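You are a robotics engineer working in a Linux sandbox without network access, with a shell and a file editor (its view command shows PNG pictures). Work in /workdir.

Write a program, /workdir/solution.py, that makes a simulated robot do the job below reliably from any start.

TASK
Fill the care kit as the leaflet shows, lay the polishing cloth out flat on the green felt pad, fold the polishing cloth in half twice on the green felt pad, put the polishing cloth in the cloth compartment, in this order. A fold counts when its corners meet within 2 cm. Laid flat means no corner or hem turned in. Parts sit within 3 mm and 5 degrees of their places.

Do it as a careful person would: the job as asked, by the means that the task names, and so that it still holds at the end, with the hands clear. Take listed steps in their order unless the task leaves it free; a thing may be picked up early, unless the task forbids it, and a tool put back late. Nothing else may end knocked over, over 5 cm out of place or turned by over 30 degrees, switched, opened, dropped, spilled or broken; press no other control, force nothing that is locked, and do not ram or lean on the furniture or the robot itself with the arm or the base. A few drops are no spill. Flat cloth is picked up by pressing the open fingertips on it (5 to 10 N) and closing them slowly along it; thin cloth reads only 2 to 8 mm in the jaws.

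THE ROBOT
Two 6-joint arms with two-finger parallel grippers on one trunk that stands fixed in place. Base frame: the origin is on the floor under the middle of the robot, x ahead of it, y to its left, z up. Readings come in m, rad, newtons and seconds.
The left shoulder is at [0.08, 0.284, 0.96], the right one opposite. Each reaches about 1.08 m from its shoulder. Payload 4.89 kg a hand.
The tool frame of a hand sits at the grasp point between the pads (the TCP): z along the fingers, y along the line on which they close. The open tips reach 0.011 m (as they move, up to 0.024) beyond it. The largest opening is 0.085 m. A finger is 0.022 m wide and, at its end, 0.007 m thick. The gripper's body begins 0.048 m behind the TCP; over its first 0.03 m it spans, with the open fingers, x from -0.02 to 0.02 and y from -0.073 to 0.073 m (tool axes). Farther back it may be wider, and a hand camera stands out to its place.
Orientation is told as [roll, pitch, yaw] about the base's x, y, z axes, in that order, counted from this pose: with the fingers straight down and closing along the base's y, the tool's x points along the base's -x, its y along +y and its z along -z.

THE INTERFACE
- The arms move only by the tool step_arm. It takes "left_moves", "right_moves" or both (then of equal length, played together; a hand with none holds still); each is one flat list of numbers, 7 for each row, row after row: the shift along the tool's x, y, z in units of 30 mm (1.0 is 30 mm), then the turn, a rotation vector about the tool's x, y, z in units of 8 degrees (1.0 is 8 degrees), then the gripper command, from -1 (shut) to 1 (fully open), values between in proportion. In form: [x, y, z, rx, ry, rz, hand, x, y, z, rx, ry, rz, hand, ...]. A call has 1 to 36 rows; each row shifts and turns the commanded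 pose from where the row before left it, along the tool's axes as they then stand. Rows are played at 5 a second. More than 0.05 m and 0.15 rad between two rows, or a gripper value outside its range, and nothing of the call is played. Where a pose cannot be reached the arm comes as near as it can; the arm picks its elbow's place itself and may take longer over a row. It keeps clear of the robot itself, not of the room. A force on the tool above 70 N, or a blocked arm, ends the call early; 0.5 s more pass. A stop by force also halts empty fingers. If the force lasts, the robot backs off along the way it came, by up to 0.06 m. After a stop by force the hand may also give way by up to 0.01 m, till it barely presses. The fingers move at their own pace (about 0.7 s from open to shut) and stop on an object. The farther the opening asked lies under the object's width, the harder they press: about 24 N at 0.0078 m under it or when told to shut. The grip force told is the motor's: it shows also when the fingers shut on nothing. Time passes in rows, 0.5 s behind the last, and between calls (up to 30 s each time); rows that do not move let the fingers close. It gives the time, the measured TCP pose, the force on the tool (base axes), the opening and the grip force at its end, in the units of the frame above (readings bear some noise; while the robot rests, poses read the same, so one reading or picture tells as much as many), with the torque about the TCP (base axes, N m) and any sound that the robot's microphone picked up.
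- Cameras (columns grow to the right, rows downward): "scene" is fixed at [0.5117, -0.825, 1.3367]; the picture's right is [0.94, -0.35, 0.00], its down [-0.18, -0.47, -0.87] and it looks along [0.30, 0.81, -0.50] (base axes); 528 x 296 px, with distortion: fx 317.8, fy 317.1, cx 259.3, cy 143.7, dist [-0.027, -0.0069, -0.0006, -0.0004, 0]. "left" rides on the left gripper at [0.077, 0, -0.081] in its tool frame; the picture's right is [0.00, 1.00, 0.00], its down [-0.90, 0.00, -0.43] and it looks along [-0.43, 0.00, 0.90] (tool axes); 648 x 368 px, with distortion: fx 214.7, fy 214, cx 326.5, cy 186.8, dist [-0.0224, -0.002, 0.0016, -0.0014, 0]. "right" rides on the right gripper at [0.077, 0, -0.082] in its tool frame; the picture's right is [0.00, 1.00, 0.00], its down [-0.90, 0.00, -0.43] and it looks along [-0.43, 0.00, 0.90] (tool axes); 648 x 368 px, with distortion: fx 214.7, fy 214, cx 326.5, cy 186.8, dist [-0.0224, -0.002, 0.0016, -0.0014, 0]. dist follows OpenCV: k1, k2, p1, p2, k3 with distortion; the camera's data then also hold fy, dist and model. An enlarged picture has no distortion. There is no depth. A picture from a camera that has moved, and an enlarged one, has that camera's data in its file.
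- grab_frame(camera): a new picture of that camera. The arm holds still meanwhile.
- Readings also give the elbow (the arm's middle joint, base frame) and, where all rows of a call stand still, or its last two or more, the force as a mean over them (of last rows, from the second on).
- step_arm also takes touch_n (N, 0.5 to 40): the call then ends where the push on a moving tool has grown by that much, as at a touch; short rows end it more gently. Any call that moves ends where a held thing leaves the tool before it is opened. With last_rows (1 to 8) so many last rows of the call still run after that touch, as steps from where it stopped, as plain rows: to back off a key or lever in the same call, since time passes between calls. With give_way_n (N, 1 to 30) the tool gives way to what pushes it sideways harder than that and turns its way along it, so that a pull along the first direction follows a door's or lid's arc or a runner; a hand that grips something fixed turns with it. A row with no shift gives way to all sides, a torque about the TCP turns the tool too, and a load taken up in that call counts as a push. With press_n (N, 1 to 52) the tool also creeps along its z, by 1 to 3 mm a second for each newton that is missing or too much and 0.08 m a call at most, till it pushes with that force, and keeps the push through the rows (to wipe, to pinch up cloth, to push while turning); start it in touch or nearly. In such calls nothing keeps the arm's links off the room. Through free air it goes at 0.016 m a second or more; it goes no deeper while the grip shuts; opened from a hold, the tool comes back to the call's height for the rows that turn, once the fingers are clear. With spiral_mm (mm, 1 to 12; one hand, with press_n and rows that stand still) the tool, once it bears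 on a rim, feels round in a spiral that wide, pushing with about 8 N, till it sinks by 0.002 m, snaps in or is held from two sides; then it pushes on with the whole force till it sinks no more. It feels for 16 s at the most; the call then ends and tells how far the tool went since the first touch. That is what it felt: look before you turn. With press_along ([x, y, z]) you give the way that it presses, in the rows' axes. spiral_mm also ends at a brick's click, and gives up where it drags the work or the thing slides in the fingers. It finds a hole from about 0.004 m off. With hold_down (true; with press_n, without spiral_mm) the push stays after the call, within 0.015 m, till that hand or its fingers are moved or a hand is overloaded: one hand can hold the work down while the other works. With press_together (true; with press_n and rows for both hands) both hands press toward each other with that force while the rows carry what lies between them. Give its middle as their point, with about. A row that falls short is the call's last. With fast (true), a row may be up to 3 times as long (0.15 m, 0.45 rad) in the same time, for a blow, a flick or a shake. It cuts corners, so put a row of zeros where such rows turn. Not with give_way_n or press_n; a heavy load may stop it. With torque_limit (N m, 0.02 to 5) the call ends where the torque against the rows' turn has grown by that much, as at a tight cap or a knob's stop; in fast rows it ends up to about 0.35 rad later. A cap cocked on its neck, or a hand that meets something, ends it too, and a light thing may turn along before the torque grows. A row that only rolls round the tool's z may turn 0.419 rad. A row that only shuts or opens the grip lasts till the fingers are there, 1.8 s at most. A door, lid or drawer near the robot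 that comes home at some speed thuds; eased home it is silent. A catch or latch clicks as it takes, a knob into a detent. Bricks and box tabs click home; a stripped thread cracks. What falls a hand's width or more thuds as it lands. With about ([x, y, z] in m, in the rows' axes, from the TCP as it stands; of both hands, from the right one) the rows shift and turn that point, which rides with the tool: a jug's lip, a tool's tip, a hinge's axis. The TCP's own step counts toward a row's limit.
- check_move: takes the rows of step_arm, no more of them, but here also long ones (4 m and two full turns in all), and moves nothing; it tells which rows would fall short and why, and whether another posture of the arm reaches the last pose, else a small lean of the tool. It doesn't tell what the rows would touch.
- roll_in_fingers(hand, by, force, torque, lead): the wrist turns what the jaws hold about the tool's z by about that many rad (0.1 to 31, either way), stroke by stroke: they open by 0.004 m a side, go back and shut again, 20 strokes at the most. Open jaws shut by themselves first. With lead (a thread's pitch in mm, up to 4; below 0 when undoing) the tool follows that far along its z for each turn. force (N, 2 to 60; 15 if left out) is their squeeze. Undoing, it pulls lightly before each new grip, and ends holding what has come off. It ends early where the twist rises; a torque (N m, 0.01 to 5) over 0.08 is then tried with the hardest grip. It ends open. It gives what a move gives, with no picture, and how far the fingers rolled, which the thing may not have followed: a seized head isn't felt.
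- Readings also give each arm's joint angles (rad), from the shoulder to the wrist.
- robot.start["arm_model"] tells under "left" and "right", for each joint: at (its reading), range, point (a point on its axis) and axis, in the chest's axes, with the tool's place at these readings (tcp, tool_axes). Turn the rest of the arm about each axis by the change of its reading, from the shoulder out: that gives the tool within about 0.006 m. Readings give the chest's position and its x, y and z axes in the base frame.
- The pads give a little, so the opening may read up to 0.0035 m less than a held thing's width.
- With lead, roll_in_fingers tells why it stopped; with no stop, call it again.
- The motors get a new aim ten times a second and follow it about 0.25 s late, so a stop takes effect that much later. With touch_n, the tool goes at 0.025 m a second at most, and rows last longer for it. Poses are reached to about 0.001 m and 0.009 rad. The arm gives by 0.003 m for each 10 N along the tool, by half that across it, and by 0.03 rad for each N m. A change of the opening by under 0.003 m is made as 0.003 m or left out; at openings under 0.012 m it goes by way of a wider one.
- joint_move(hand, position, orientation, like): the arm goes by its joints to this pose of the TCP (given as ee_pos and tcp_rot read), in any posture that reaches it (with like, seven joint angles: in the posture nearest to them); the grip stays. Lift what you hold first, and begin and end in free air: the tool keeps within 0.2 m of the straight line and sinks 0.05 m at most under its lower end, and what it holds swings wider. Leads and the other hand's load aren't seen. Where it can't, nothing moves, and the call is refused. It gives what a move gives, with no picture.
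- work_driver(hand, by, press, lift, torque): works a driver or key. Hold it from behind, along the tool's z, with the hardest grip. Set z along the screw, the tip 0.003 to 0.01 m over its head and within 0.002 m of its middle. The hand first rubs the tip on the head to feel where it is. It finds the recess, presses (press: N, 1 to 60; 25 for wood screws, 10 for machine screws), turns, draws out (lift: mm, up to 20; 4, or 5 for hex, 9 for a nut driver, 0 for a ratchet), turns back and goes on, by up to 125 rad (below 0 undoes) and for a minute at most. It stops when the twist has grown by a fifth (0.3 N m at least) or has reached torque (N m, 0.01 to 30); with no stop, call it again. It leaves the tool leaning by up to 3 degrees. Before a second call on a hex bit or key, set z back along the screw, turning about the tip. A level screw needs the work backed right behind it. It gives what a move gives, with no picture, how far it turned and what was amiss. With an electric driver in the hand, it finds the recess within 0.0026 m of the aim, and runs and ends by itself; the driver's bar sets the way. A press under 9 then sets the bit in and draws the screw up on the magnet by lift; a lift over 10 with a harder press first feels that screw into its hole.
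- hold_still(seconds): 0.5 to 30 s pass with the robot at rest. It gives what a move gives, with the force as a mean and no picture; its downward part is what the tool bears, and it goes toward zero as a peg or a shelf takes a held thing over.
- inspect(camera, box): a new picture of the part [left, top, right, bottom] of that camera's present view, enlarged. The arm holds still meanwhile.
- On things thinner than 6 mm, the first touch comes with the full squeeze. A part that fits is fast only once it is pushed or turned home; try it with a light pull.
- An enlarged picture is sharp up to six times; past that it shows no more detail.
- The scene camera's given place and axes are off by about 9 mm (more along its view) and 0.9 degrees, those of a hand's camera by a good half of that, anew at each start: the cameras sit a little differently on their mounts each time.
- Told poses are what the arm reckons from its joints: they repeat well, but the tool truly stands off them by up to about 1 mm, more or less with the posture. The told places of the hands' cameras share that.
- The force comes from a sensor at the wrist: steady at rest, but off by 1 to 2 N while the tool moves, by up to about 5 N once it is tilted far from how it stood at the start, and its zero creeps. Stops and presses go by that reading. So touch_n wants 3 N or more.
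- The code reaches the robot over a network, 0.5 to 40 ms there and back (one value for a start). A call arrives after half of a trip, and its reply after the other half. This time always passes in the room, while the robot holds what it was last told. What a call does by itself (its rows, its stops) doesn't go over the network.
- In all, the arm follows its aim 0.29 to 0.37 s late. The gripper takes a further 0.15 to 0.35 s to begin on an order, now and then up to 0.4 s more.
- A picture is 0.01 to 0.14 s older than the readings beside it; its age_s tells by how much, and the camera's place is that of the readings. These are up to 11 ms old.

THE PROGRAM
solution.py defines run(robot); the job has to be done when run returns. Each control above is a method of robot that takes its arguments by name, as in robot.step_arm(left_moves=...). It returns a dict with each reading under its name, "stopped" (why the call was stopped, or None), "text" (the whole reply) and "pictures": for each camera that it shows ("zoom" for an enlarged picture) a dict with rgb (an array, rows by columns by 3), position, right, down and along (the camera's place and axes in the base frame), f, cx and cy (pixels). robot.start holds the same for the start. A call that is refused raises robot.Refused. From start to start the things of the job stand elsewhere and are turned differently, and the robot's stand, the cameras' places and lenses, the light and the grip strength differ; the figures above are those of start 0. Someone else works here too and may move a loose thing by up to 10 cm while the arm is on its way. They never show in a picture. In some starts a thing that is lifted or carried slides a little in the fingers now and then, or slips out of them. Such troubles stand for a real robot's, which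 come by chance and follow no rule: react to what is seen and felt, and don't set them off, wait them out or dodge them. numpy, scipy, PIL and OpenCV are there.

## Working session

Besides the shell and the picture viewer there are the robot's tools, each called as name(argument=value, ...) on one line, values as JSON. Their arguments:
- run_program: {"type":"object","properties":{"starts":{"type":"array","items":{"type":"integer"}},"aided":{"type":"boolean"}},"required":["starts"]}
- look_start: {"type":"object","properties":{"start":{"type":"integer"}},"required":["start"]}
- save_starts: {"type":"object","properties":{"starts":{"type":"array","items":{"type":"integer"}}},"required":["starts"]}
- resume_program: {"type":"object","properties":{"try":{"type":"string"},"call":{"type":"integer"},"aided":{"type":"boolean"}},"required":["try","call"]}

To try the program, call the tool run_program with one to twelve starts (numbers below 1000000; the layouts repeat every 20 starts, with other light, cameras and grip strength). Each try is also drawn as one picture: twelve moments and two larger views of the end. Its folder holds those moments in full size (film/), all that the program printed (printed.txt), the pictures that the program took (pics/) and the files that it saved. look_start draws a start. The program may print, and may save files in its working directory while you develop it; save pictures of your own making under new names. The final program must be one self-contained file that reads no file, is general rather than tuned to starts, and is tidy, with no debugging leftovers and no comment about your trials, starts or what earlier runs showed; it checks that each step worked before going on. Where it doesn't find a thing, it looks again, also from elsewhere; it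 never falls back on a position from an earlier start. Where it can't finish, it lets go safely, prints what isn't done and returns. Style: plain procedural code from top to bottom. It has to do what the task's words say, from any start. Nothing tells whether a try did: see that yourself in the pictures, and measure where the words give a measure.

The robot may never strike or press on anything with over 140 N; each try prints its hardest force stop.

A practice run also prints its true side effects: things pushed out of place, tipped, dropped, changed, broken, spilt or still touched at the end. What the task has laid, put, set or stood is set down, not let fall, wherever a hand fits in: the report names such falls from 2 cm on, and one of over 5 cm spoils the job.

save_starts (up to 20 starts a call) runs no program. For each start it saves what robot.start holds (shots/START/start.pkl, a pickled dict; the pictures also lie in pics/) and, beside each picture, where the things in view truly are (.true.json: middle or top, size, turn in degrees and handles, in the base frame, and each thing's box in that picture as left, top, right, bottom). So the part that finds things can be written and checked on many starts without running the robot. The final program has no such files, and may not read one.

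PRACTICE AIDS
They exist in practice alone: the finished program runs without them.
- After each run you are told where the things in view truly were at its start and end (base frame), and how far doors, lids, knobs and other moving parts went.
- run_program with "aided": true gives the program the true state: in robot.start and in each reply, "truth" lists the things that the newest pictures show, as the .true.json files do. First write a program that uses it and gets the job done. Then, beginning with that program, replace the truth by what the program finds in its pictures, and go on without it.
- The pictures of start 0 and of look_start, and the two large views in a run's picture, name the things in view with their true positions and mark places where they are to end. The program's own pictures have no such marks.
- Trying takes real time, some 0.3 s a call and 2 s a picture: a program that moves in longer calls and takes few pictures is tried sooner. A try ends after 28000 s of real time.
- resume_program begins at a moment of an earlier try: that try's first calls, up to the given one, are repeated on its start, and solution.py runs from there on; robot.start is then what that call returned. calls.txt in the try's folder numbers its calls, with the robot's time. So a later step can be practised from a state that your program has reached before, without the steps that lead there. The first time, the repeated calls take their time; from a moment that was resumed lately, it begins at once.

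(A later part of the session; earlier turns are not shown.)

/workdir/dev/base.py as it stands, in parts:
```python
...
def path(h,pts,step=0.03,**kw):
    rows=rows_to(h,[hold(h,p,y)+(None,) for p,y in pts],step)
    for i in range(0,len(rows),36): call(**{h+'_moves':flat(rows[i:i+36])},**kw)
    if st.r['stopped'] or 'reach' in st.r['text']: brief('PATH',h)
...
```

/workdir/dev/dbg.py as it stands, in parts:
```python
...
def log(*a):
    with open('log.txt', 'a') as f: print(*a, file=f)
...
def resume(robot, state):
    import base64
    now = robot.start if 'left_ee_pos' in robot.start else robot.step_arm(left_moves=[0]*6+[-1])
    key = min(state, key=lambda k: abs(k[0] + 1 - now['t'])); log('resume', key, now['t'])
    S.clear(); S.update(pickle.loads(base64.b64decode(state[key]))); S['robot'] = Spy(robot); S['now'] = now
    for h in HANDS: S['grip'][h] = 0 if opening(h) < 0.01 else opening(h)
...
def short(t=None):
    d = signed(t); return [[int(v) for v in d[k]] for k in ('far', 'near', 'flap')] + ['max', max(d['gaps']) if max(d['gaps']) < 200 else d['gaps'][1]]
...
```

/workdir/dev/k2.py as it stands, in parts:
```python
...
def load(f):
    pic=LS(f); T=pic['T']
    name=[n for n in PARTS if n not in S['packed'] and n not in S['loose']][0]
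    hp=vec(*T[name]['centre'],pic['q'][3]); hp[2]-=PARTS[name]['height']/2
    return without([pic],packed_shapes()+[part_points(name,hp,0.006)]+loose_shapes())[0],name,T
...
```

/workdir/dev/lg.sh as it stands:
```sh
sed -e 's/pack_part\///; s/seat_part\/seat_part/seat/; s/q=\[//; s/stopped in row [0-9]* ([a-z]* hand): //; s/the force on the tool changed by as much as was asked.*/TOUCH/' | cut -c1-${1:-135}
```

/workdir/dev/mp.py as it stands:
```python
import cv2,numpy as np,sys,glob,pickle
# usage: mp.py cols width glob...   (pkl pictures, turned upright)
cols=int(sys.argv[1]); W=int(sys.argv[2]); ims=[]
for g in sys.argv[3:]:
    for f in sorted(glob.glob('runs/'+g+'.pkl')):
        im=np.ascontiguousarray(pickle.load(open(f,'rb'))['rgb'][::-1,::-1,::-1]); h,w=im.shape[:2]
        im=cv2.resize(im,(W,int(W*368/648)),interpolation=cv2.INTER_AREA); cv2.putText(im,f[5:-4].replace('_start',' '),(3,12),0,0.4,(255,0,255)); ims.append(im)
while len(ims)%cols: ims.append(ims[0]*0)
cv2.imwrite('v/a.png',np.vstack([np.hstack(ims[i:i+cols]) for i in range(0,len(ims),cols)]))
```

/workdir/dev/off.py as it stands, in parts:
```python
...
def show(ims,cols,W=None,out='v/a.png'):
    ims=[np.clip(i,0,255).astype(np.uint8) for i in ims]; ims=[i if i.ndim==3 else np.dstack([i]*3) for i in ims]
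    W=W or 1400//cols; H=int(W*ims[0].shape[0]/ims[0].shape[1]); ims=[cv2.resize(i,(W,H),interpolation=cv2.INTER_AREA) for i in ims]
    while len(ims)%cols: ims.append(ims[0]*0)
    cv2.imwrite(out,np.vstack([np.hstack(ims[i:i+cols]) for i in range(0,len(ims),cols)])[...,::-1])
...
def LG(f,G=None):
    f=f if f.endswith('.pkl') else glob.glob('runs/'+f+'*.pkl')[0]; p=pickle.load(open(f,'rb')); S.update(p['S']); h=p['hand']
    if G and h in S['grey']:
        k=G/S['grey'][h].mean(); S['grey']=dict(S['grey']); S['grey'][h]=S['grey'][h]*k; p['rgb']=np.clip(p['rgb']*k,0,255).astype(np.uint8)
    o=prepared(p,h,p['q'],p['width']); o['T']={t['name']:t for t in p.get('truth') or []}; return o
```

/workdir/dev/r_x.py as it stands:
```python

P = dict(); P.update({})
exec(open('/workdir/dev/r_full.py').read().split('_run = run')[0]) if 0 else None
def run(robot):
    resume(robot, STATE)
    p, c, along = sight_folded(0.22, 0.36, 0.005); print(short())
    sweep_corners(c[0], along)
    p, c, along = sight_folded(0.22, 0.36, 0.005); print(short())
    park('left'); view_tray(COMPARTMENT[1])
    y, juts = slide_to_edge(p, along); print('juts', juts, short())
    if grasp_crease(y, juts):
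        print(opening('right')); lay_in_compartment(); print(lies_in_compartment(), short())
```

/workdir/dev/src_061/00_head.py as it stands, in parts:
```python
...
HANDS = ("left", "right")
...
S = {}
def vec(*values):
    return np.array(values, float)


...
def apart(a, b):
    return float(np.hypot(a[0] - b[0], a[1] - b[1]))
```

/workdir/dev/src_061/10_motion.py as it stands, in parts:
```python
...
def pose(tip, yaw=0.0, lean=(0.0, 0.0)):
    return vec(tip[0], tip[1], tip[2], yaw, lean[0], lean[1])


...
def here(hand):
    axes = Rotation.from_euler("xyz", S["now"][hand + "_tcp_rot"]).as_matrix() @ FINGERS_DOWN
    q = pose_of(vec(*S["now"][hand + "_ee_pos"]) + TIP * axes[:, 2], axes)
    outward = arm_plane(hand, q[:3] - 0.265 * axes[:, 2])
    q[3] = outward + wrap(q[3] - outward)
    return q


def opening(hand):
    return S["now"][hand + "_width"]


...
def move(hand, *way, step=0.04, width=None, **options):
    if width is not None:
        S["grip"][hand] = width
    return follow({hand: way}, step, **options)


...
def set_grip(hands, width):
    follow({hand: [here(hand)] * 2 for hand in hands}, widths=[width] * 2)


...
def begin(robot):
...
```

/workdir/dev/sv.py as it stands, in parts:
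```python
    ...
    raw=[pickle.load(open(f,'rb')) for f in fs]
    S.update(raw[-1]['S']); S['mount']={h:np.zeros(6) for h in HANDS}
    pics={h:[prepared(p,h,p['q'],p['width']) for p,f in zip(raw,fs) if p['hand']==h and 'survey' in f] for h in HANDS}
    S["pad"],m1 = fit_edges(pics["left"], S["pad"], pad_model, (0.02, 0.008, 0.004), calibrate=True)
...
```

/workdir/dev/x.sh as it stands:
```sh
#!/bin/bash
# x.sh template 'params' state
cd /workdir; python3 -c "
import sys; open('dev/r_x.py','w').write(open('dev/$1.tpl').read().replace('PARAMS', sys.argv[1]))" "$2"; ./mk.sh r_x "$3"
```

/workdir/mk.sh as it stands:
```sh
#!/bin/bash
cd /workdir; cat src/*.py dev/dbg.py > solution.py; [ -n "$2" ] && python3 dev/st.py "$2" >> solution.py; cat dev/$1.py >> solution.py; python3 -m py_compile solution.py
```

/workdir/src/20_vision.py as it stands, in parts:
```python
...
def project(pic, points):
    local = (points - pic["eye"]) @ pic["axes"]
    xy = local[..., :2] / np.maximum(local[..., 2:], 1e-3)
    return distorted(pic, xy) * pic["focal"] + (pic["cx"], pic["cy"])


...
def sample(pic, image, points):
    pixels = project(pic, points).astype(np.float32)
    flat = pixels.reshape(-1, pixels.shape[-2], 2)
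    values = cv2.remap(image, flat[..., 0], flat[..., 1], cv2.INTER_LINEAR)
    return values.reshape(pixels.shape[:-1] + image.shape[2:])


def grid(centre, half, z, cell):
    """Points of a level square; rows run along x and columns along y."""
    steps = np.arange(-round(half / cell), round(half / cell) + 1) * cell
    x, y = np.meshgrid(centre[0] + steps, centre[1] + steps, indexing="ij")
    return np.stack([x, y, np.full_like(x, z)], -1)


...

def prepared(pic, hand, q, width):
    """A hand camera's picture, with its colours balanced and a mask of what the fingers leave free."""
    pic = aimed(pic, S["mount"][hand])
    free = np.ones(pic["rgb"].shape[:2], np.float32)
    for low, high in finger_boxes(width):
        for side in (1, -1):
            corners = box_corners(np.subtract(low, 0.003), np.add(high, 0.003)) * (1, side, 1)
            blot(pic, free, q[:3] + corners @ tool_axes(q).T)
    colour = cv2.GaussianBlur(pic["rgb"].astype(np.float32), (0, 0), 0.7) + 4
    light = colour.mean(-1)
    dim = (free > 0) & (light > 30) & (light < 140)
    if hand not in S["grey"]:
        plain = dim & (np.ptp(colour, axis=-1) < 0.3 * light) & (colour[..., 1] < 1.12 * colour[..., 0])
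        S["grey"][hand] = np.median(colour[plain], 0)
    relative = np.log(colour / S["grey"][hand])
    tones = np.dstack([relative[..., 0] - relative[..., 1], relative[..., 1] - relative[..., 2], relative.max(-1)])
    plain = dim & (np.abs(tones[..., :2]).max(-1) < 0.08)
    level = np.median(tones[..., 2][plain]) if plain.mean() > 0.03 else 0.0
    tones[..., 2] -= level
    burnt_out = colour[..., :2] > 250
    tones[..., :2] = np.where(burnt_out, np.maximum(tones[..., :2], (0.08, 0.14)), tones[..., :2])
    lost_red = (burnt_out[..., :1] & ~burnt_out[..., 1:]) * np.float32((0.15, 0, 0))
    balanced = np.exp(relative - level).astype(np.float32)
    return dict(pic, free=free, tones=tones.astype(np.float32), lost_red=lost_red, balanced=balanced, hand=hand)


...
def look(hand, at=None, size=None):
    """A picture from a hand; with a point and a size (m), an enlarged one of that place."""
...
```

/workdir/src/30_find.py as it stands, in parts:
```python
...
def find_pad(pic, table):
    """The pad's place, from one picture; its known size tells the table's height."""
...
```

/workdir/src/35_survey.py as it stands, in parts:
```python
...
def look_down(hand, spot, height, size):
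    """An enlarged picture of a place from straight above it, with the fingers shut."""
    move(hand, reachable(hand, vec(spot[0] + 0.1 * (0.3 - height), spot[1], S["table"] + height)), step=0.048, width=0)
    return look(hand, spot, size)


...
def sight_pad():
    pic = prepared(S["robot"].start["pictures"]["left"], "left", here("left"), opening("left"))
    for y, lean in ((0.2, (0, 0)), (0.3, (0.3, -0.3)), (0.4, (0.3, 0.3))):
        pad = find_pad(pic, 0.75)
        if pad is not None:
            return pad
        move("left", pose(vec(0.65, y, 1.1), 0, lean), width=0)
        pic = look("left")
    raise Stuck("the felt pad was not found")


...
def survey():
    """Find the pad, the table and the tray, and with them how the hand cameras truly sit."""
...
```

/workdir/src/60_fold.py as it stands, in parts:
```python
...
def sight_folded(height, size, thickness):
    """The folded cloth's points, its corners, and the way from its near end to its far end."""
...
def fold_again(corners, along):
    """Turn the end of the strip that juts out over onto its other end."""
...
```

View /workdir/v/a.png

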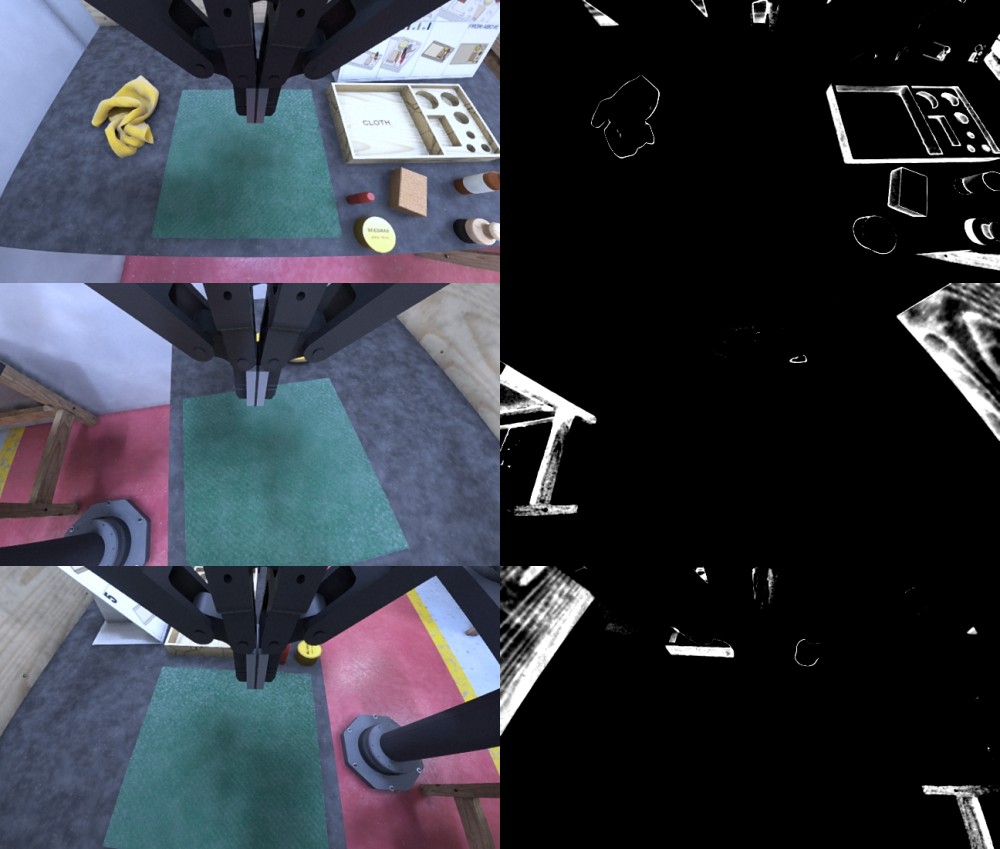

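```bash
cd /workdir && ls shots | wc -l && cat > dev/grey.py <<'E'
exec(open('dev/off.py').read())
import json
def table_grey(colour, free):
    light = colour.mean(-1)
    pixels = colour[(free > 0) & (light > 30) & (light < 150)]
    r, g, b = np.log(pixels).T
    warm, green = r - b, g - (r + b) / 2
    counts, ws, gs = np.histogram2d(warm, green, (np.arange(-0.8, 0.8, 0.02), np.arange(-0.16, 0.16, 0.01)))
    i, j = np.unravel_index(ndimage.gaussian_filter(counts, 2, mode="constant").argmax(), counts.shape)
    return np.median(pixels[(np.abs(warm - ws[i]) < 0.1) & (np.abs(green - gs[j]) < 0.05)], 0)
class R: pass
rows=[]
def ch(c): c=np.log(c); return np.array([c[0]-c[2], c[1]-(c[0]+c[2])/2, c.mean()])
def test(tag,pic,hand,q,w,pad):
    S['grey']={}; S['mount']={h:np.zeros(6) for h in HANDS}
    try: p=prepared(pic,hand,q,w)
    except Exception as e: print(tag,e); return
    col=cv2.GaussianBlur(pic["rgb"].astype(np.float32), (0, 0), 0.7) + 4
    g=grid(pad,0.6,0.74,0.005); d=np.abs(g-pad)[...,:2].max(-1)
    m=(d>0.18)&(g[...,0]>pad[0]-0.195)&(g[...,0]<pad[0]+0.1)&(g[...,1]<pad[1]+0.4)&(g[...,1]>pad[1]-0.6)&(sample(p,p['free'],g)>0.99)
    c=sample(p,col,g)[m]; c=c[c.mean(1)<150]
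    if len(c)<200: return
    t=np.median(c,0); rows.append((tag,ch(t),ch(S['grey'][hand])-ch(t),ch(table_grey(col,p['free']))-ch(t)))
for d in sorted(glob.glob('shots/*')):
    st=pickle.load(open(d+'/start.pkl','rb')); r=R(); r.start=st; begin(r)
    T={}
    for f in glob.glob(d+'/pics/*.true.json'): T.update({t['name']:t for t in json.load(open(f))['things']})
    pad=vec(*T['green felt pad']['top'])
    for h in HANDS: test(d+h,st['pictures'][h],h,here(h),opening(h),pad)
for d in sorted(glob.glob('runs/0[678]*_start*')):
    if os.path.exists(d+'/survey.state'):
        pad=pickle.load(open(d+'/survey.state','rb'))['pad'][:3]
        for f in glob.glob(d+'/00[23]_*.pkl'):
            p=pickle.load(open(f,'rb')); test(f,p,p['hand'],p['q'],p['width'],pad)
A=np.array([r[1:] for r in rows]); print(len(A))
for k,n in enumerate(('true','old','new')): print(n,np.percentile(A[:,k],[0,2,50,98,100],axis=0).T)
for r in rows:
    if np.abs(r[3][:2]).max()>0.04 or abs(r[3][2])>0.2 or np.abs(r[2][:2]).max()>0.06: print(*r)
E
python3 dev/grey.py
```

```text
60
188
true [[-0.2838 -0.1261 -0.0199  0.1255  0.1403]
 [-0.0498 -0.0222  0.0055  0.0319  0.0695]
 [ 4.2012  4.2224  4.4689  4.7284  4.7896]]
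old [[-0.1612 -0.0816 -0.0257  0.0116  0.3459]
 [-0.0647 -0.0388 -0.0098  0.0018  0.0169]
 [-0.0181  0.0034  0.0468  0.1759  0.2399]]
new [[-0.4107 -0.1075 -0.0372  0.0089  0.0159]
 [-0.0693 -0.0447 -0.0102  0.0021  0.0033]
 [-0.0123  0.003   0.0501  0.4177  0.5359]]
shots/0left [-0.0669  0.0128  4.5562] [-0.032  -0.0105  0.0111] [-0.0488 -0.012   0.0057]
shots/0right [-0.0249  0.0225  4.6009] [-0.0189 -0.0134  0.0834] [-0.0518 -0.0126  0.0878]
shots/1left [-0.0682  0.0129  4.3958] [-0.0429 -0.026   0.0545] [-0.0687 -0.0297  0.0996]
shots/1right [ 0.0526 -0.0111  4.7883] [-0.0348 -0.011   0.0188] [-0.0447 -0.011   0.0323]
shots/10left [ 0.0049 -0.0033  4.3103] [-0.0164 -0.0205  0.1506] [ 0.0155 -0.0395  0.4137]
shots/11left [0.0661 0.0112 4.4686] [-0.0577 -0.0218  0.0297] [-0.0681 -0.0232  0.0529]
shots/12left [0.0149 0.0282 4.3052] [ 0.0214 -0.0564  0.2399] [-0.0352 -0.044   0.445 ]
shots/12right [0.124  0.     4.6018] [-0.0408 -0.013   0.0617] [-0.05   -0.0116  0.0586]
shots/13left [-0.0386  0.0094  4.2956] [-0.0306 -0.0204  0.09  ] [-0.0455 -0.0216  0.1381]
shots/13right [0.0096 0.0087 4.5142] [-0.0355 -0.0196  0.0419] [-0.0541 -0.0194  0.0375]
shots/14left [0.0367 0.0175 4.3686] [-0.0728 -0.0314  0.0734] [-0.0253 -0.0479  0.2232]
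shots/14right [-0.0017  0.0185  4.4516] [-0.0416 -0.0234  0.0522] [-0.0553 -0.0234  0.0466]
shots/15left [-0.0144  0.0181  4.5333] [-0.0538 -0.0198  0.0114] [-0.0602 -0.02    0.0133]
shots/15right [ 0.0965 -0.0158  4.5362] [-0.0504 -0.0092  0.0314] [-0.0596 -0.0084  0.0221]
shots/16left [-0.0906  0.0416  4.3927] [-0.0649 -0.0312  0.0661] [-0.0871 -0.0325  0.0781]
shots/16right [-0.1236  0.0042  4.445 ] [-0.0131 -0.0055  0.1013] [-0.0426 -0.01    0.0898]
shots/17left [0.1298 0.0021 4.4135] [-0.1046 -0.021   0.0444] [-0.1107 -0.0212  0.0603]
shots/17right [0.0299 0.0014 4.4491] [-0.0316 -0.0125  0.053 ] [-0.0458 -0.0116  0.0453]
shots/18left [-0.0607 -0.0039  4.5683] [-0.0291 -0.0083  0.0241] [-0.0507 -0.0103  0.0371]
shots/19left [-0.1045  0.0291  4.3691] [-0.0528 -0.0202  0.0583] [-0.0784 -0.0223  0.0563]
shots/19right [-0.0952  0.0264  4.4647] [-0.0147 -0.0157  0.0754] [-0.0588 -0.0195  0.0679]
shots/2left [0.0471 0.0156 4.4753] [-0.0461 -0.0111  0.0337] [-0.0557 -0.0113  0.0499]
shots/2right [0.0287 0.0057 4.4591] [-0.0145 -0.0159  0.0855] [-0.0404 -0.0138  0.0902]
shots/200left [-0.0563  0.0092  4.4518] [-0.0271 -0.0105  0.046 ] [-0.0495 -0.0128  0.0741]
shots/200right [-0.0143  0.0122  4.4713] [-0.024  -0.015   0.0794] [-0.0476 -0.0135  0.0835]
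shots/201left [-0.0917  0.0227  4.4981] [-0.0547 -0.0216  0.0229] [-0.0744 -0.0236  0.0291]
shots/201right [ 0.0148 -0.0109  4.7446] [-0.043  -0.0171  0.0311] [-0.0537 -0.017   0.0372]
shots/203left [-0.0706  0.0251  4.3639] [-0.0536 -0.0267  0.0365] [-0.0778 -0.0293  0.0613]
shots/203right [-0.002   0.0191  4.5201] [-0.0347 -0.0237  0.0677] [-0.064  -0.0212  0.0397]
shots/204right [-0.0333  0.0132  4.5226] [-0.0287 -0.018   0.0553] [-0.0544 -0.0172  0.0482]
shots/205left [-0.0153  0.008   4.4111] [-0.0427 -0.0126  0.0498] [-0.0532 -0.0125  0.0739]
shots/206left [-0.0486  0.016   4.4274] [-0.0363 -0.0131  0.0333] [-0.0475 -0.0135  0.0403]
shots/207left [0.1324 0.0197 4.268 ] [-0.1042 -0.0388  0.0623] [-0.1064 -0.0402  0.0958]
shots/207right [-0.0049  0.0394  4.466 ] [-0.0546 -0.0291  0.0353] [-0.0678 -0.0299  0.0253]
shots/208left [-0.      0.0006  4.4826] [-0.0452 -0.0126  0.0457] [-0.061  -0.013   0.0686]
shots/209left [0.138  0.0143 4.4802] [-0.0664 -0.0118  0.0503] [-0.0742 -0.0118  0.0698]
shots/209right [0.1113 0.0239 4.3202] [-0.0418 -0.0075  0.0399] [-0.0441 -0.0072  0.0347]
shots/210left [-0.0026  0.009   4.5061] [-0.0382 -0.0091  0.0008] [-0.0478 -0.0094  0.007 ]
shots/211left [0.0303 0.0138 4.5026] [-0.0644 -0.0219  0.0253] [-0.0768 -0.0224  0.0386]
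shots/212left [-0.0247  0.0101  4.5282] [-0.0704 -0.0208  0.0417] [-0.0889 -0.0228  0.0345]
shots/212right [-0.0129  0.0085  4.5856] [-0.0473 -0.0205  0.0499] [-0.0654 -0.02    0.0492]
shots/213left [0.0022 0.0143 4.2908] [-0.0081 -0.0385  0.1563] [-0.0026 -0.0464  0.4241]
shots/213right [0.0111 0.0061 4.3733] [-0.0348 -0.0319  0.0999] [-0.0602 -0.0277  0.0823]
shots/214left [0.0759 0.0058 4.4918] [-0.0518 -0.0191  0.0363] [-0.0607 -0.0197  0.0546]
shots/215left [0.1105 0.0236 4.4197] [-0.0502 -0.0155  0.0264] [-0.0556 -0.015   0.0451]
shots/216left [-0.0433  0.007   4.6239] [-0.0584 -0.0267 -0.0181] [-0.0682 -0.029  -0.0123]
shots/216right [ 0.0409 -0.0207  4.6284] [-0.0263 -0.0158  0.0655] [-0.0511 -0.0106  0.0743]
shots/217left [-0.0481 -0.0059  4.3481] [-0.0058 -0.0128  0.1042] [ 0.0111 -0.0347  0.4093]
shots/217right [-0.0493  0.0031  4.5288] [-0.027  -0.0188  0.0575] [-0.0495 -0.0188  0.0632]
shots/218left [-0.0538  0.0106  4.6167] [-0.0296 -0.0098  0.0202] [-0.0453 -0.0105  0.0191]
shots/218right [-0.0292  0.0064  4.5129] [-0.0384 -0.0119  0.0308] [-0.0469 -0.0119  0.0332]
shots/219left [-0.0525  0.0048  4.3028] [-0.0287 -0.0055  0.0506] [-0.0415 -0.0055  0.0611]
shots/219right [ 0.0807 -0.0188  4.4839] [ 0.004  -0.0051  0.1307] [-0.0417  0.0033  0.135 ]
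shots/220left [0.1403 0.0293 4.3628] [-0.0666 -0.0125  0.0486] [-0.072  -0.0133  0.0721]
shots/220right [0.0502 0.0212 4.3741] [-0.0338 -0.0158  0.0857] [-0.0512 -0.0133  0.0678]
shots/221left [-0.0221 -0.0175  4.6693] [-0.03   -0.0061  0.0195] [-0.0452 -0.0066  0.0222]
shots/221right [-0.0188 -0.0104  4.6492] [-0.028  -0.0137  0.028 ] [-0.0459 -0.0135  0.0278]
shots/223left [ 0.0366 -0.0002  4.5306] [-0.0368 -0.0147  0.0291] [-0.0488 -0.015   0.0409]
shots/223right [0.0109 0.0079 4.5172] [-0.0268 -0.014   0.0311] [-0.0411 -0.0127  0.0293]
shots/224left [0.04   0.012  4.6287] [-0.049  -0.0104 -0.0016] [-0.059  -0.0095  0.0031]
shots/225left [-0.0318  0.0089  4.3876] [-0.0124 -0.0221  0.1356] [ 0.0081 -0.0272  0.4227]
shots/225right [-0.0093  0.0124  4.4249] [-0.0283 -0.0243  0.0798] [-0.0477 -0.0232  0.0823]
shots/226left [0.0396 0.007  4.26  ] [-0.0038 -0.0222  0.1907] [ 0.0159 -0.0358  0.416 ]
shots/227left [-0.0872  0.0135  4.5473] [-0.0123 -0.018   0.037 ] [-0.042  -0.0173  0.034 ]
shots/227right [0.0066 0.0075 4.6096] [-0.06   -0.0292  0.0485] [-0.0816 -0.0284  0.0435]
shots/228left [-0.0256 -0.0061  4.5142] [-0.0261 -0.0059  0.0332] [-0.0406 -0.0065  0.0286]
shots/229left [0.013  0.0171 4.5573] [-0.0513 -0.0083  0.0238] [-0.0623 -0.0087  0.019 ]
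shots/229right [0.0355 0.0021 4.4443] [-0.0363 -0.011   0.0536] [-0.0456 -0.0103  0.0436]
shots/230left [-0.0427  0.0221  4.5287] [-0.0536 -0.0171  0.0044] [-0.0628 -0.0174  0.0078]
shots/230right [0.0039 0.0211 4.4884] [-0.0284 -0.0176  0.0628] [-0.0506 -0.0161  0.0636]
shots/231left [0.0603 0.0208 4.3934] [-0.0544 -0.0167  0.0243] [-0.0611 -0.0181  0.0388]
shots/232left [-0.0012  0.0165  4.4526] [-0.0618 -0.0306  0.0549] [-0.0879 -0.0303  0.1132]
shots/232right [-0.0231  0.0213  4.5286] [-0.0464 -0.0322  0.0834] [-0.0855 -0.0296  0.0715]
shots/233left [0.0004 0.0113 4.4543] [-0.0586 -0.0252  0.0307] [-0.0703 -0.0252  0.0449]
shots/233right [-0.0007  0.0108  4.4742] [-0.07   -0.0391  0.0835] [-0.0974 -0.0397  0.0755]
shots/234left [0.0663 0.0695 4.2954] [-0.1612 -0.0647  0.0183] [-0.1698 -0.0693  0.1423]
shots/234right [0.0179 0.0194 4.4062] [-0.0413 -0.0255  0.0598] [-0.4107  0.0023  0.5359]
shots/235left [-0.0087  0.0062  4.4671] [-0.0358 -0.011   0.0223] [-0.05   -0.0119  0.0336]
shots/235right [-0.1347  0.0259  4.4611] [ 0.0199 -0.0084  0.0642] [-0.0451 -0.0161  0.0422]
shots/236left [0.051  0.0562 4.3371] [-0.1117 -0.0512  0.0557] [-0.1202 -0.0519  0.084 ]
shots/236right [0.0087 0.0234 4.3513] [-0.0415 -0.029   0.1444] [-0.0785 -0.024   0.1569]
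shots/237left [-0.0014  0.0262  4.4046] [-0.0736 -0.0238  0.0428] [-0.0807 -0.0243  0.0595]
shots/238left [0.0093 0.0065 4.5446] [-0.0437 -0.0156  0.0123] [-0.053  -0.0161  0.0084]
shots/239left [ 0.0574 -0.0116  4.574 ] [-0.0441 -0.0097  0.0078] [-0.053  -0.0097  0.0088]
shots/3left [-0.0156  0.0215  4.2673] [-0.0707 -0.0327  0.0463] [-0.0829 -0.0336  0.0774]
shots/4right [0.0419 0.0049 4.5384] [-0.0318 -0.0134  0.0496] [-0.0458 -0.0121  0.0556]
shots/5left [ 0.0424 -0.0083  4.5735] [-0.037  -0.0085  0.0277] [-0.0456 -0.0085  0.0272]
shots/5right [ 0.0066 -0.0068  4.2943] [-0.0278 -0.0197  0.0703] [-0.0454 -0.0174  0.0539]
shots/6left [ 0.0035 -0.0108  4.5803] [-0.0419 -0.0095  0.0307] [-0.0524 -0.0103  0.0288]
shots/7left [-0.0545  0.0098  4.4335] [-0.0377 -0.0144  0.0183] [-0.0579 -0.017   0.028 ]
shots/8left [-0.0638  0.0124  4.584 ] [-0.0319 -0.0079  0.0383] [-0.0562 -0.0074  0.0362]
shots/8right [-0.0165  0.0054  4.4038] [-0.0213 -0.0333  0.1154] [-0.0646 -0.0294  0.1096]
shots/9left [-0.063   0.0133  4.7151] [-0.0411 -0.0091  0.0253] [-0.0678 -0.0103  0.0318]
shots/9right [-0.0336  0.0155  4.6657] [-0.0297 -0.0129  0.058 ] [-0.0566 -0.012   0.0588]
runs/085_start139/002_survey.pkl [-0.2838 -0.0498  4.5124] [0.3459 0.0169 0.1401] [-0.0741 -0.0194  0.0019]
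```

```bash
cd /workdir && python3 - <<'E'
p='src/20_vision.py'; s=open(p).read()
old=s[s.index('    if hand not in S["grey"]:'):s.index('    relative = np.log(colour')]
new='''    if hand not in S["grey"]:
        S["grey"][hand] = table_grey(colour[dim])
'''
s=s.replace(old,new).replace('''def prepared(pic''','''def table_grey(pixels):
    """The table's colour as a camera shows it. A warm or cool cast leaves green midway between red and blue."""
    red, green, blue = np.log(pixels).T
    grey = np.median(pixels[np.abs(green - (red + blue) / 2) < 0.08], 0)
    for _ in range(2):
        shares = pixels / grey
        plain = (np.ptp(shares, axis=1) < 0.3 * shares.mean(1)) & (shares[:, 1] < 1.12 * shares[:, 0])
        grey = np.median(pixels[plain], 0)
    return grey


def prepared(pic''')
open(p,'w').write(s)
s=open('dev/grey.py').read()
s=s.replace('def table_grey(colour, free):','def old_grey(colour, free):\n    light = colour.mean(-1); return np.median(colour[(free > 0) & (light > 30) & (light < 140) & (np.ptp(colour, axis=-1) < 0.3 * light) & (colour[..., 1] < 1.12 * colour[..., 0])], 0)\ndef xx():').replace("ch(S['grey'][hand])-ch(t),ch(table_grey(col,p['free']))-ch(t)","ch(old_grey(col,p['free']))-ch(t),ch(S['grey'][hand])-ch(t)").replace("np.abs(r[3][:2]).max()>0.04 or abs(r[3][2])>0.2 or np.abs(r[2][:2]).max()>0.06","np.abs(r[3]-r[2])[:2].max()>0.025")
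open('dev/grey.py','w').write(s)
E
python3 dev/grey.py | head -30; sed -i "s/S.update(raw\[-1\]\['S'\]);/S.update(raw[-1]['S']); S['grey']={};/; s/and 'survey' in f\] for h/and ('survey' in f or prepared(p,h,p['q'],p['width']) is None)] for h/" dev/sv.py; python3 dev/sv.py 'runs/085_*' | cut -c1-140
```

```text
188
true [[-0.2838 -0.1261 -0.0199  0.1255  0.1403]
 [-0.0498 -0.0222  0.0055  0.0319  0.0695]
 [ 4.2012  4.2224  4.4689  4.7284  4.7896]]
old [[-0.1612 -0.0816 -0.0257  0.0116  0.3459]
 [-0.0647 -0.0388 -0.0098  0.0018  0.0169]
 [-0.0181  0.0034  0.0468  0.1759  0.2399]]
new [[-0.1661 -0.0875 -0.027   0.0169  0.1095]
 [-0.065  -0.0513 -0.0103  0.002   0.0039]
 [-0.0177 -0.      0.0445  0.1653  0.2785]]
shots/213left [0.0022 0.0143 4.2908] [-0.0081 -0.0385  0.1563] [ 0.1095 -0.0623  0.2785]
shots/226left [0.0396 0.007  4.26  ] [-0.0038 -0.0222  0.1907] [ 0.0905 -0.0521  0.239 ]
shots/235right [-0.1347  0.0259  4.4611] [ 0.0199 -0.0084  0.0642] [-0.0278 -0.0183  0.0492]
runs/085_start139/002_survey.pkl [-0.2838 -0.0498  4.5124] [0.3459 0.0169 0.1401] [-0.0706 -0.0193 -0.0045]
085_start120 pad [-0.1  1.3] 0.0074 0.91 tray [-0.2  0.8] 0.0002 0.98 was [-0.2  0.7] edge -1.1 was -1.1
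085_start121 pad [0.3 0.6] 0.0017 0.9 tray [ 0.5 -0.6] -0.0068 0.99 was [ 0.5 -0.7] edge -0.7 was -0.7
085_start122 pad [-0.9 -0.1] 0.0046 0.9 tray [-0.2  0. ] -0.0033 0.99 was [-0.2 -0. ] edge -1.8 was -1.9
085_start123 pad [ 0.4 -0. ] 0.0099 0.89 tray [ 0.4 -1. ] -0.0003 0.98 was [ 0.4 -1.1] edge -0.6 was -0.6
085_start127 pad [-0.4  0.9] 0.0074 0.94 tray [ 0.6 -0.5] -0.0016 0.98 was [ 0.6 -0.5] edge -2.4 was -2.4
085_start128 pad [0.2 0.6] 0.0038 0.93 tray [ 1.  -1.7] -0.0061 0.97 was [ 1.1 -1.7] edge -0.8 was -0.8
085_start130 pad [-0.8  1. ] 0.0072 0.95 tray [-0.5  0.2] 0.0046 0.96 was [-0.5  0.2] edge -2.7 was -2.7
085_start133 pad [-0.6  0. ] 0.0082 0.9 tray [-0.5  0.9] 0.0022 0.98 was [-0.4  0.9] edge -1.6 was -1.6
085_start134 pad [-0.1  0.4] 0.0021 0.91 tray [ 1.7 -0.2] -0.0103 0.98 was [ 1.7 -0.2] edge -1.1 was -1.1
085_start135 pad [-0.2  0.7] 0.0075 0.93 tray [-0.7 -0.2] -0.0012 0.97 was [-0.6 -0.2] edge -1.2 was -1.2
085_start136 pad [-1.2  1.1] 0.0078 0.91 tray [ 0.5 -0.5] -0.0016 0.99 was [ 0.5 -0.5] edge -2.2 was -2.2
085_start139 pad [-1.1 -0. ] 0.0045 0.88 tray [ 0.8 -2.1] -0.0048 0.99 was [ 0.8 -2.2] edge -3.1 was -261.1
```

```bash
cd /workdir && python3 - <<'E'
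p='src/35_survey.py'; s=open(p).read()
s=s.replace('''        move("left", pose(vec(0.65, y, 1.1), 0, lean), width=0)
''','''        move("left", pose(vec(0.65, y, 1.1), 0, lean), width=0)
        S["grey"].clear()
''')
open(p,'w').write(s)
E
python3 - <<'E'
import os; os.chdir('/workdir')
exec(open('dev/off.py').read())
import json
class R: pass
bad=0
for d in sorted(glob.glob('shots/*')):
    st=pickle.load(open(d+'/start.pkl','rb')); r=R(); r.start=st; begin(r)
    T={}
    for f in glob.glob(d+'/pics/*.true.json'): T.update({t['name']:t for t in json.load(open(f))['things']})
    pic = prepared(st["pictures"]["left"], "left", here("left"), opening("left")); pad=find_pad(pic,0.75)
    if pad is None or apart(pad,T['green felt pad']['top'])>0.02: print(d,pad)
ims=[]
for d in sorted(glob.glob('runs/085_*')):
    f=sorted(glob.glob(d+'/0*look_down.pkl'))
    if not f or '= end' not in open(d+'/log.txt').read(): continue
    p=LG(f[-1]); t=p['T']['polishing cloth']; im=p['rgb'].copy()
    for k,c in zip(range(4),np.array(t['own_corners'])[S['order']]):
        u=project(p,c).astype(int); cv2.circle(im,tuple(int(v) for v in u),3,[(255,0,0),(0,160,0),(0,0,255),(255,0,255)][k],-1)
    print(d,t['top_z'],im.shape)
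    ims.append(im[::-1,::-1])
show(ims,4,480)
E
```

```text
shots/213 None
shots/224 [ 0.7553  0.108   0.7525 -0.0078]
runs/085_start120 0.78 (372, 648, 3)
runs/085_start121 0.765 (372, 648, 3)
runs/085_start122 0.763 (372, 648, 3)
runs/085_start123 0.762 (372, 648, 3)
runs/085_start127 0.762 (372, 648, 3)
runs/085_start130 0.762 (372, 648, 3)
runs/085_start133 0.761 (372, 648, 3)
runs/085_start136 0.79 (372, 648, 3)
```

View /workdir/v/a.png

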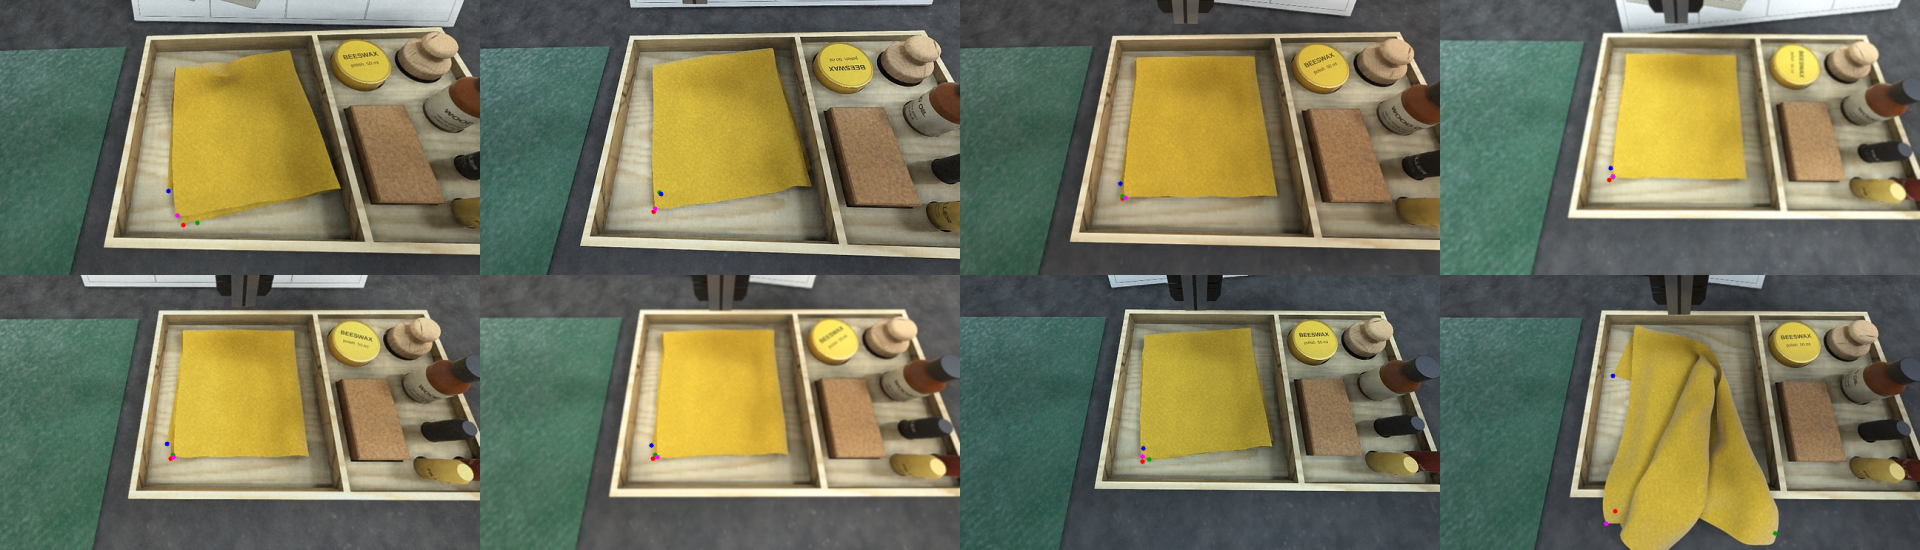

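```bash
cd /workdir && grep -n "grasp_hem\|clamped\|grasp_crease" runs/085_start136/log.txt | dev/lg.sh 150 | head -30; cat dev/x3.tpl dev/x8.tpl dev/st.py; sed -n '160,166p' runs/085_start136/calls.txt | cut -c1-200
```

```text
224:#161 t=290.4 grasp_hem/follow_hem l 0.6011, 0.1639, 0.7382, -1.6154, 1.0955, -0.1045] F=[-0.4, 1.2, 1.2] w=0.0564  
225:#161 t=290.4 grasp_hem/follow_hem r 0.6023, 0.0626, 0.7376, 1.8326, 1.0224, 0.5079] F=[-3.0, 1.8, 1.5] w=0.0564  
226:#162 t=294.2 grasp_hem/follow_hem l 0.5831, 0.1625, 0.7474, -1.6162, 1.0967, -0.1018] F=[0.1, 1.5, 1.4] w=0.0019  
227:#162 t=294.2 grasp_hem/follow_hem r 0.5847, 0.0617, 0.748, 1.8302, 1.026, 0.497] F=[1.7, 1.5, 1.6] w=0.0113  
228:#163 t=295.3 clamped/set_grip l 0.5831, 0.1625, 0.7474, -1.6162, 1.0967, -0.1018] F=[0.1, 1.6, 1.3] w=0.0019  
229:#163 t=295.3 clamped/set_grip r 0.5847, 0.0617, 0.748, 1.8302, 1.026, 0.497] F=[1.5, 1.6, 1.4] w=0.0113  
230:#164 t=298.2 grasp_hem/follow_hem l 0.583, 0.2631, 0.9228, -1.5809, 0.3988, -0.1006] F=[-0.1, 0.4, 0.4] w=0.0564  
231:#164 t=298.2 grasp_hem/follow_hem r 0.5852, -0.0388, 0.9218, 1.6742, 0.3714, 0.4199] F=[-0.3, 0.7, -0.4] w=0.0559  
240:#168 t=312.0 grasp_hem/follow_hem l 0.6015, 0.1578, 0.7378, -1.6044, 1.0942, -0.0985] F=[0.0, 1.1, 1.5] w=0.0564  
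241:#168 t=312.0 grasp_hem/follow_hem r 0.6009, 0.0596, 0.7369, 1.8487, 1.0092, 0.5158] F=[0.8, 1.1, 0.8] w=0.0559  
242:#169 t=315.7 grasp_hem/follow_hem l 0.5833, 0.1593, 0.7475, -1.5998, 1.098, -0.0886] F=[-0.1, 1.2, 1.1] w=0.0113  
243:#169 t=315.7 grasp_hem/follow_hem r 0.584, 0.0598, 0.7475, 1.8431, 1.0184, 0.5178] F=[1.3, 1.8, 1.2] w=0.0019  
244:#170 t=316.8 clamped/set_grip l 0.5833, 0.1593, 0.7475, -1.5998, 1.098, -0.0886] F=[0.0, 1.4, 1.1] w=0.0113  
245:#170 t=316.8 clamped/set_grip r 0.584, 0.0598, 0.7475, 1.8431, 1.0184, 0.5178] F=[1.3, 1.9, 1.0] w=0.0019  
246:#171 t=319.7 grasp_hem/follow_hem l 0.5805, 0.2577, 0.9222, -1.5646, 0.4065, -0.089] F=[-0.4, 0.6, 0.2] w=0.0564  
247:#171 t=319.7 grasp_hem/follow_hem r 0.5865, -0.0396, 0.9216, 1.6836, 0.3644, 0.4197] F=[-0.6, 0.6, -0.1] w=0.0564  
256:#175 t=333.6 grasp_hem/follow_hem l 0.6027, 0.1599, 0.7365, -1.6031, 1.0996, -0.0936] F=[-0.3, 1.7, 1.7] w=0.0559  
257:#175 t=333.6 grasp_hem/follow_hem r 0.6025, 0.0607, 0.737, 1.8449, 1.0176, 0.5143] F=[-5.2, 1.6, 0.9] w=0.0571  
258:#176 t=341.7 grasp_hem/follow_hem l 0.5835, 0.16, 0.7476, -1.6039, 1.0993, -0.0969] F=[0.2, 0.8, 1.6] w=0.0024  
259:#176 t=341.7 grasp_hem/follow_hem r 0.5857, 0.0595, 0.7481, 1.8464, 1.0211, 0.5135] F=[0.8, 2.0, 1.2] w=0.0019  
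304:#208 t=404.5 stow_cloth/grasp_crease r 0.5942, 0.1133, 0.7394, -1.5704, 1.201, 0.0031] F=[1.4, 1.4, 1.1] w=0.048  
305:#209 t=407.5 stow_cloth/grasp_crease r 0.5859, 0.1136, 0.7422, -1.5744, 1.201, -0.0017] F=[2.7, 2.1, 1.5] w=0.0084  
306:#210 t=408.6 clamped/set_grip r 0.5859, 0.1136, 0.7421, -1.5744, 1.201, -0.0017] F=[2.6, 2.2, 1.5] w=0.0084  
307:#211 t=410.6 stow_cloth/grasp_crease r 0.5529, 0.1125, 0.8297, -1.569, 0.799, 0.0014] F=[1.7, 1.7, 0.6] w=0.0485  
325:#225 t=441.1 stow_cloth/grasp_crease r 0.5854, 0.1117, 0.7393, -1.5787, 1.204, -0.0044] F=[1.6, 1.7, 0.8] w=0.0485  
326:#226 t=443.4 stow_cloth/grasp_crease r 0.5768, 0.1112, 0.7425, -1.5673, 1.199, 0.0029] F=[1.9, 1.7, 1.0] w=0.0019  

_follow = follow
def follow(ways, *a, **k):
    out = _follow(ways, *a, **k); w = [f.name for f in traceback.extract_stack()]
    if D.get('on') and 'fold_again' in w and 'grasp_hem' not in w:
        spy('fold', vec(S['edge'] + 0.2, here('right')[1] + 0.03, 0.77), 0.17); print('fold', r3(here('left')[:3], 3), opening('right'), raw(peek(box=(60, 70, 330, 230))))
    return out
def run(robot):
    resume(robot, STATE); PARAMS
    p, c, along = sight_folded(0.26, 0.44, 0.002); print(short()); D['on'] = 1
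    print(fold_again(c, along))
    p, c, along = sight_folded(0.22, 0.36, 0.005); print('packet', short(), r3([(p @ along).min(), np.ptp(p @ along), np.ptp(p @ leftward(along)), area(p)]))
    move('left', pose(vec(c[1][0] - 0.03, c[1][1] + 0.06, 0.80), -1.57, (0, -1.1))); side('a', c[1] + (0.02, 0, 0), 0.12)

P = dict(); P.update(PARAMS)
exec(open('/workdir/dev/r_full.py').read().split('_run = run')[0]) if 0 else None
def run(robot):
    resume(robot, STATE)
    p, c, along = sight_folded(0.22, 0.36, 0.005); print(short())
    sweep_corners(c[0], along)
    p, c, along = sight_folded(0.22, 0.36, 0.005); print(short())
    park('left'); view_tray(COMPARTMENT[1])
    y, juts = slide_to_edge(p, along); print('juts', juts, short())
    if grasp_crease(y, juts):
        print(opening('right')); lay_in_compartment(); print(lies_in_compartment(), short())
import sys,glob,pickle,base64,re,os
out={}
for g in sys.argv[1].split():
    for f in glob.glob('runs/'+g):
        tag=os.path.basename(f)[:-6]; log=open(os.path.dirname(f)+'/log.txt').read()
        head=log[:log.index('STATE '+tag)]
        t=float(re.findall(r' t=([\d.]+) ',head)[-1]); s=pickle.load(open(f,'rb'))
        out[(t,round(float(s['pad'][0]),2),round(float(s['pad'][1]),2))]=base64.b64encode(pickle.dumps(s)).decode()
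print('STATE =',out)
160 284.5 s inspect
161 290.4 s step_arm
162 294.2 s step_arm
163 295.3 s step_arm
164 298.2 s step_arm
165 302.3 s step_arm
166 306.0 s step_arm
```

```bash
cd /workdir && cat > dev/x9.tpl <<'E'

P = dict(); P.update(PARAMS)
def g(tag): print(tag, [(opening(h), S['now'][h + '_finger_force']) for h in HANDS], [l for l in S['now']['text'].split('\n') if 'grip' in l or 'finger' in l and 'force' not in l][:2])
def clamped(hands, thickest):
    g('shut'); pic = look('right', here('right')[:3], 0.08); pic = look('left', here('left')[:3], 0.08)
    S['now'] = S['robot'].hold_still(seconds=1.5); g('wait')
    bad = [h for h in hands if opening(h) > thickest]
    if bad:
        set_grip(bad, 0.004); g('0.004')
        set_grip(bad, 0); g('0')
        set_grip(bad, 0.016); g('0.016')
        set_grip(bad, 0); g('0')
    return True
def run(robot):
    resume(robot, STATE)
    p, c, along = sight_folded(0.26, 0.44, 0.002)
    globals()['follow_hem0'] = follow_hem
    fold_again(c, along)
    p, c, along = sight_folded(0.22, 0.36, 0.005); print('packet', short())
E
dev/x.sh x9 '{}' 085_start136/strip.state; grep -n "STATE" runs/085_start136/log.txt; sed -n 214,223p runs/085_start136/log.txt | dev/lg.sh 140
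```

```text
22:STATE survey 17
146:STATE kit 110
190:STATE flat 144
222:STATE strip 160
238:STATE strip 167
254:STATE strip 174
279:STATE packet 187
#156 t=278.0 let_go/set_grip r 0.5814, 0.0532, 0.7539, 0.0249, 0.098, 0.0004] F=[0.6, 0.7, 0.1] w=0.03  
#157 t=279.7 fold_once/let_go l 0.84, 0.0585, 0.8488, 0.0278, 0.0941, -0.0024] F=[0.1, 0.2, -0.2] w=0.03  
#157 t=279.7 fold_once/let_go r 0.5799, 0.0531, 0.8486, 0.0249, 0.098, 0.0004] F=[0.5, 0.1, 0.1] w=0.03  
#158 t=282.9 sight_folded/park r 0.5914, -0.3837, 0.9894, 0.0, -0.002, -0.002] F=[0.3, -0.1, -0.5] w=0.03  
#159 t=284.4 sight_folded/look_down l 0.7682, 0.1303, 0.9986, -0.005, 0.002, -0.002] F=[-0.4, 0.4, 0.0] w=0.0  
#160 PIC 033_look_down left
   cloth ([[0.856, 0.185, 0.75], [0.859, 0.179, 0.744], [0.573, 0.181, 0.72], [0.569, 0.178, 0.723]], 0.755, 0.49) [6, 9, 285, 287, 288, 291
   corners [[0.856, 0.188], [0.596, 0.185], [0.596, 0.036], [0.857, 0.041]] blunt 0.012 area 0.453
STATE strip 160
   = strip True [0.266, 0.152] 0.972 [[-3, 6, 6], [-4, -3, 3], [-286, -2, -26], 'max', 9]
```

resume_program(try="085_start136", call=160, aided=true)

```text
start 136: the program ran to its end; ended at 323 s after 20 calls; force stops 0; side effects: none; picture: runs/088_start136/film.png
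truly, at the start (base frame, m): cork block middle [0.695, -0.23, 0.755], turned -97.0 degrees; wax tin middle [0.709, -0.096, 0.756], turned -87.0 degrees; wax brush middle [0.7, -0.333, 0.77], turned 81.0 degrees; oil bottle middle [0.651, -0.428, 0.786], turned 133.0 degrees; yellow wax stick middle [0.61, -0.147, 0.771], turned -110.0 degrees; red wax stick middle [0.636, -0.313, 0.771], turned 164.0 degrees; black wax stick middle [0.688, -0.171, 0.771], turned 1.0 degrees; polishing cloth middle [0.785, 0.488, 0.756], its own corners [[0.712, 0.532, 0.748], [0.69, 0.456, 0.749], [0.881, 0.455, 0.741], [0.826, 0.576, 0.744]], 31% lying open; green felt pad top [0.795, 0.115, 0.743], turned -90.0 degrees; cloth compartment top [0.862, -0.2, 0.746], turned -90.0 degrees; care kit tray middle [0.862, -0.27, 0.757], turned -90.0 degrees
truly, at the end (base frame, m): cork block middle [0.831, -0.338, 0.761], turned -90.0 degrees; wax tin middle [0.92, -0.34, 0.762], turned -86.0 degrees; wax brush middle [0.921, -0.403, 0.776], turned 80.0 degrees; oil bottle middle [0.866, -0.403, 0.792], turned 132.0 degrees; yellow wax stick middle [0.786, -0.381, 0.777], turned -110.0 degrees; red wax stick middle [0.785, -0.42, 0.777], turned 165.0 degrees; black wax stick middle [0.82, -0.401, 0.777], turned 1.0 degrees; polishing cloth middle [0.788, 0.113, 0.746], its own corners [[0.854, 0.184, 0.745], [0.857, 0.18, 0.744], [0.855, 0.181, 0.748], [0.862, 0.179, 0.747]], 26% lying open; green felt pad top [0.795, 0.115, 0.743], turned -90.0 degrees; cloth compartment top [0.862, -0.199, 0.746], turned -90.0 degrees; care kit tray middle [0.862, -0.269, 0.757], turned -90.0 degrees
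shut [(0.0019, 25.8), (0.0108, 25.8)] []
wait [(0.0019, 25.5), (0.0108, 25.7)] []
0.004 [(0.0019, 25.8), (0.0108, 26.0)] []
0 [(0.0019, 26.0), (0.0108, 25.0)] []
0.016 [(0.0019, 25.9), (0.0161, 0.1)] []
0 [(0.0019, 25.8), (0.0024, 25.8)] []
packet [[-3, 4, 1], [7, -2, -1], [3, -2, 3], 'max', 10]
```

```bash
cd /workdir && python3 dev/mp.py 2 600 '088_start136/00[23]*'
```

```text
(no output)
```

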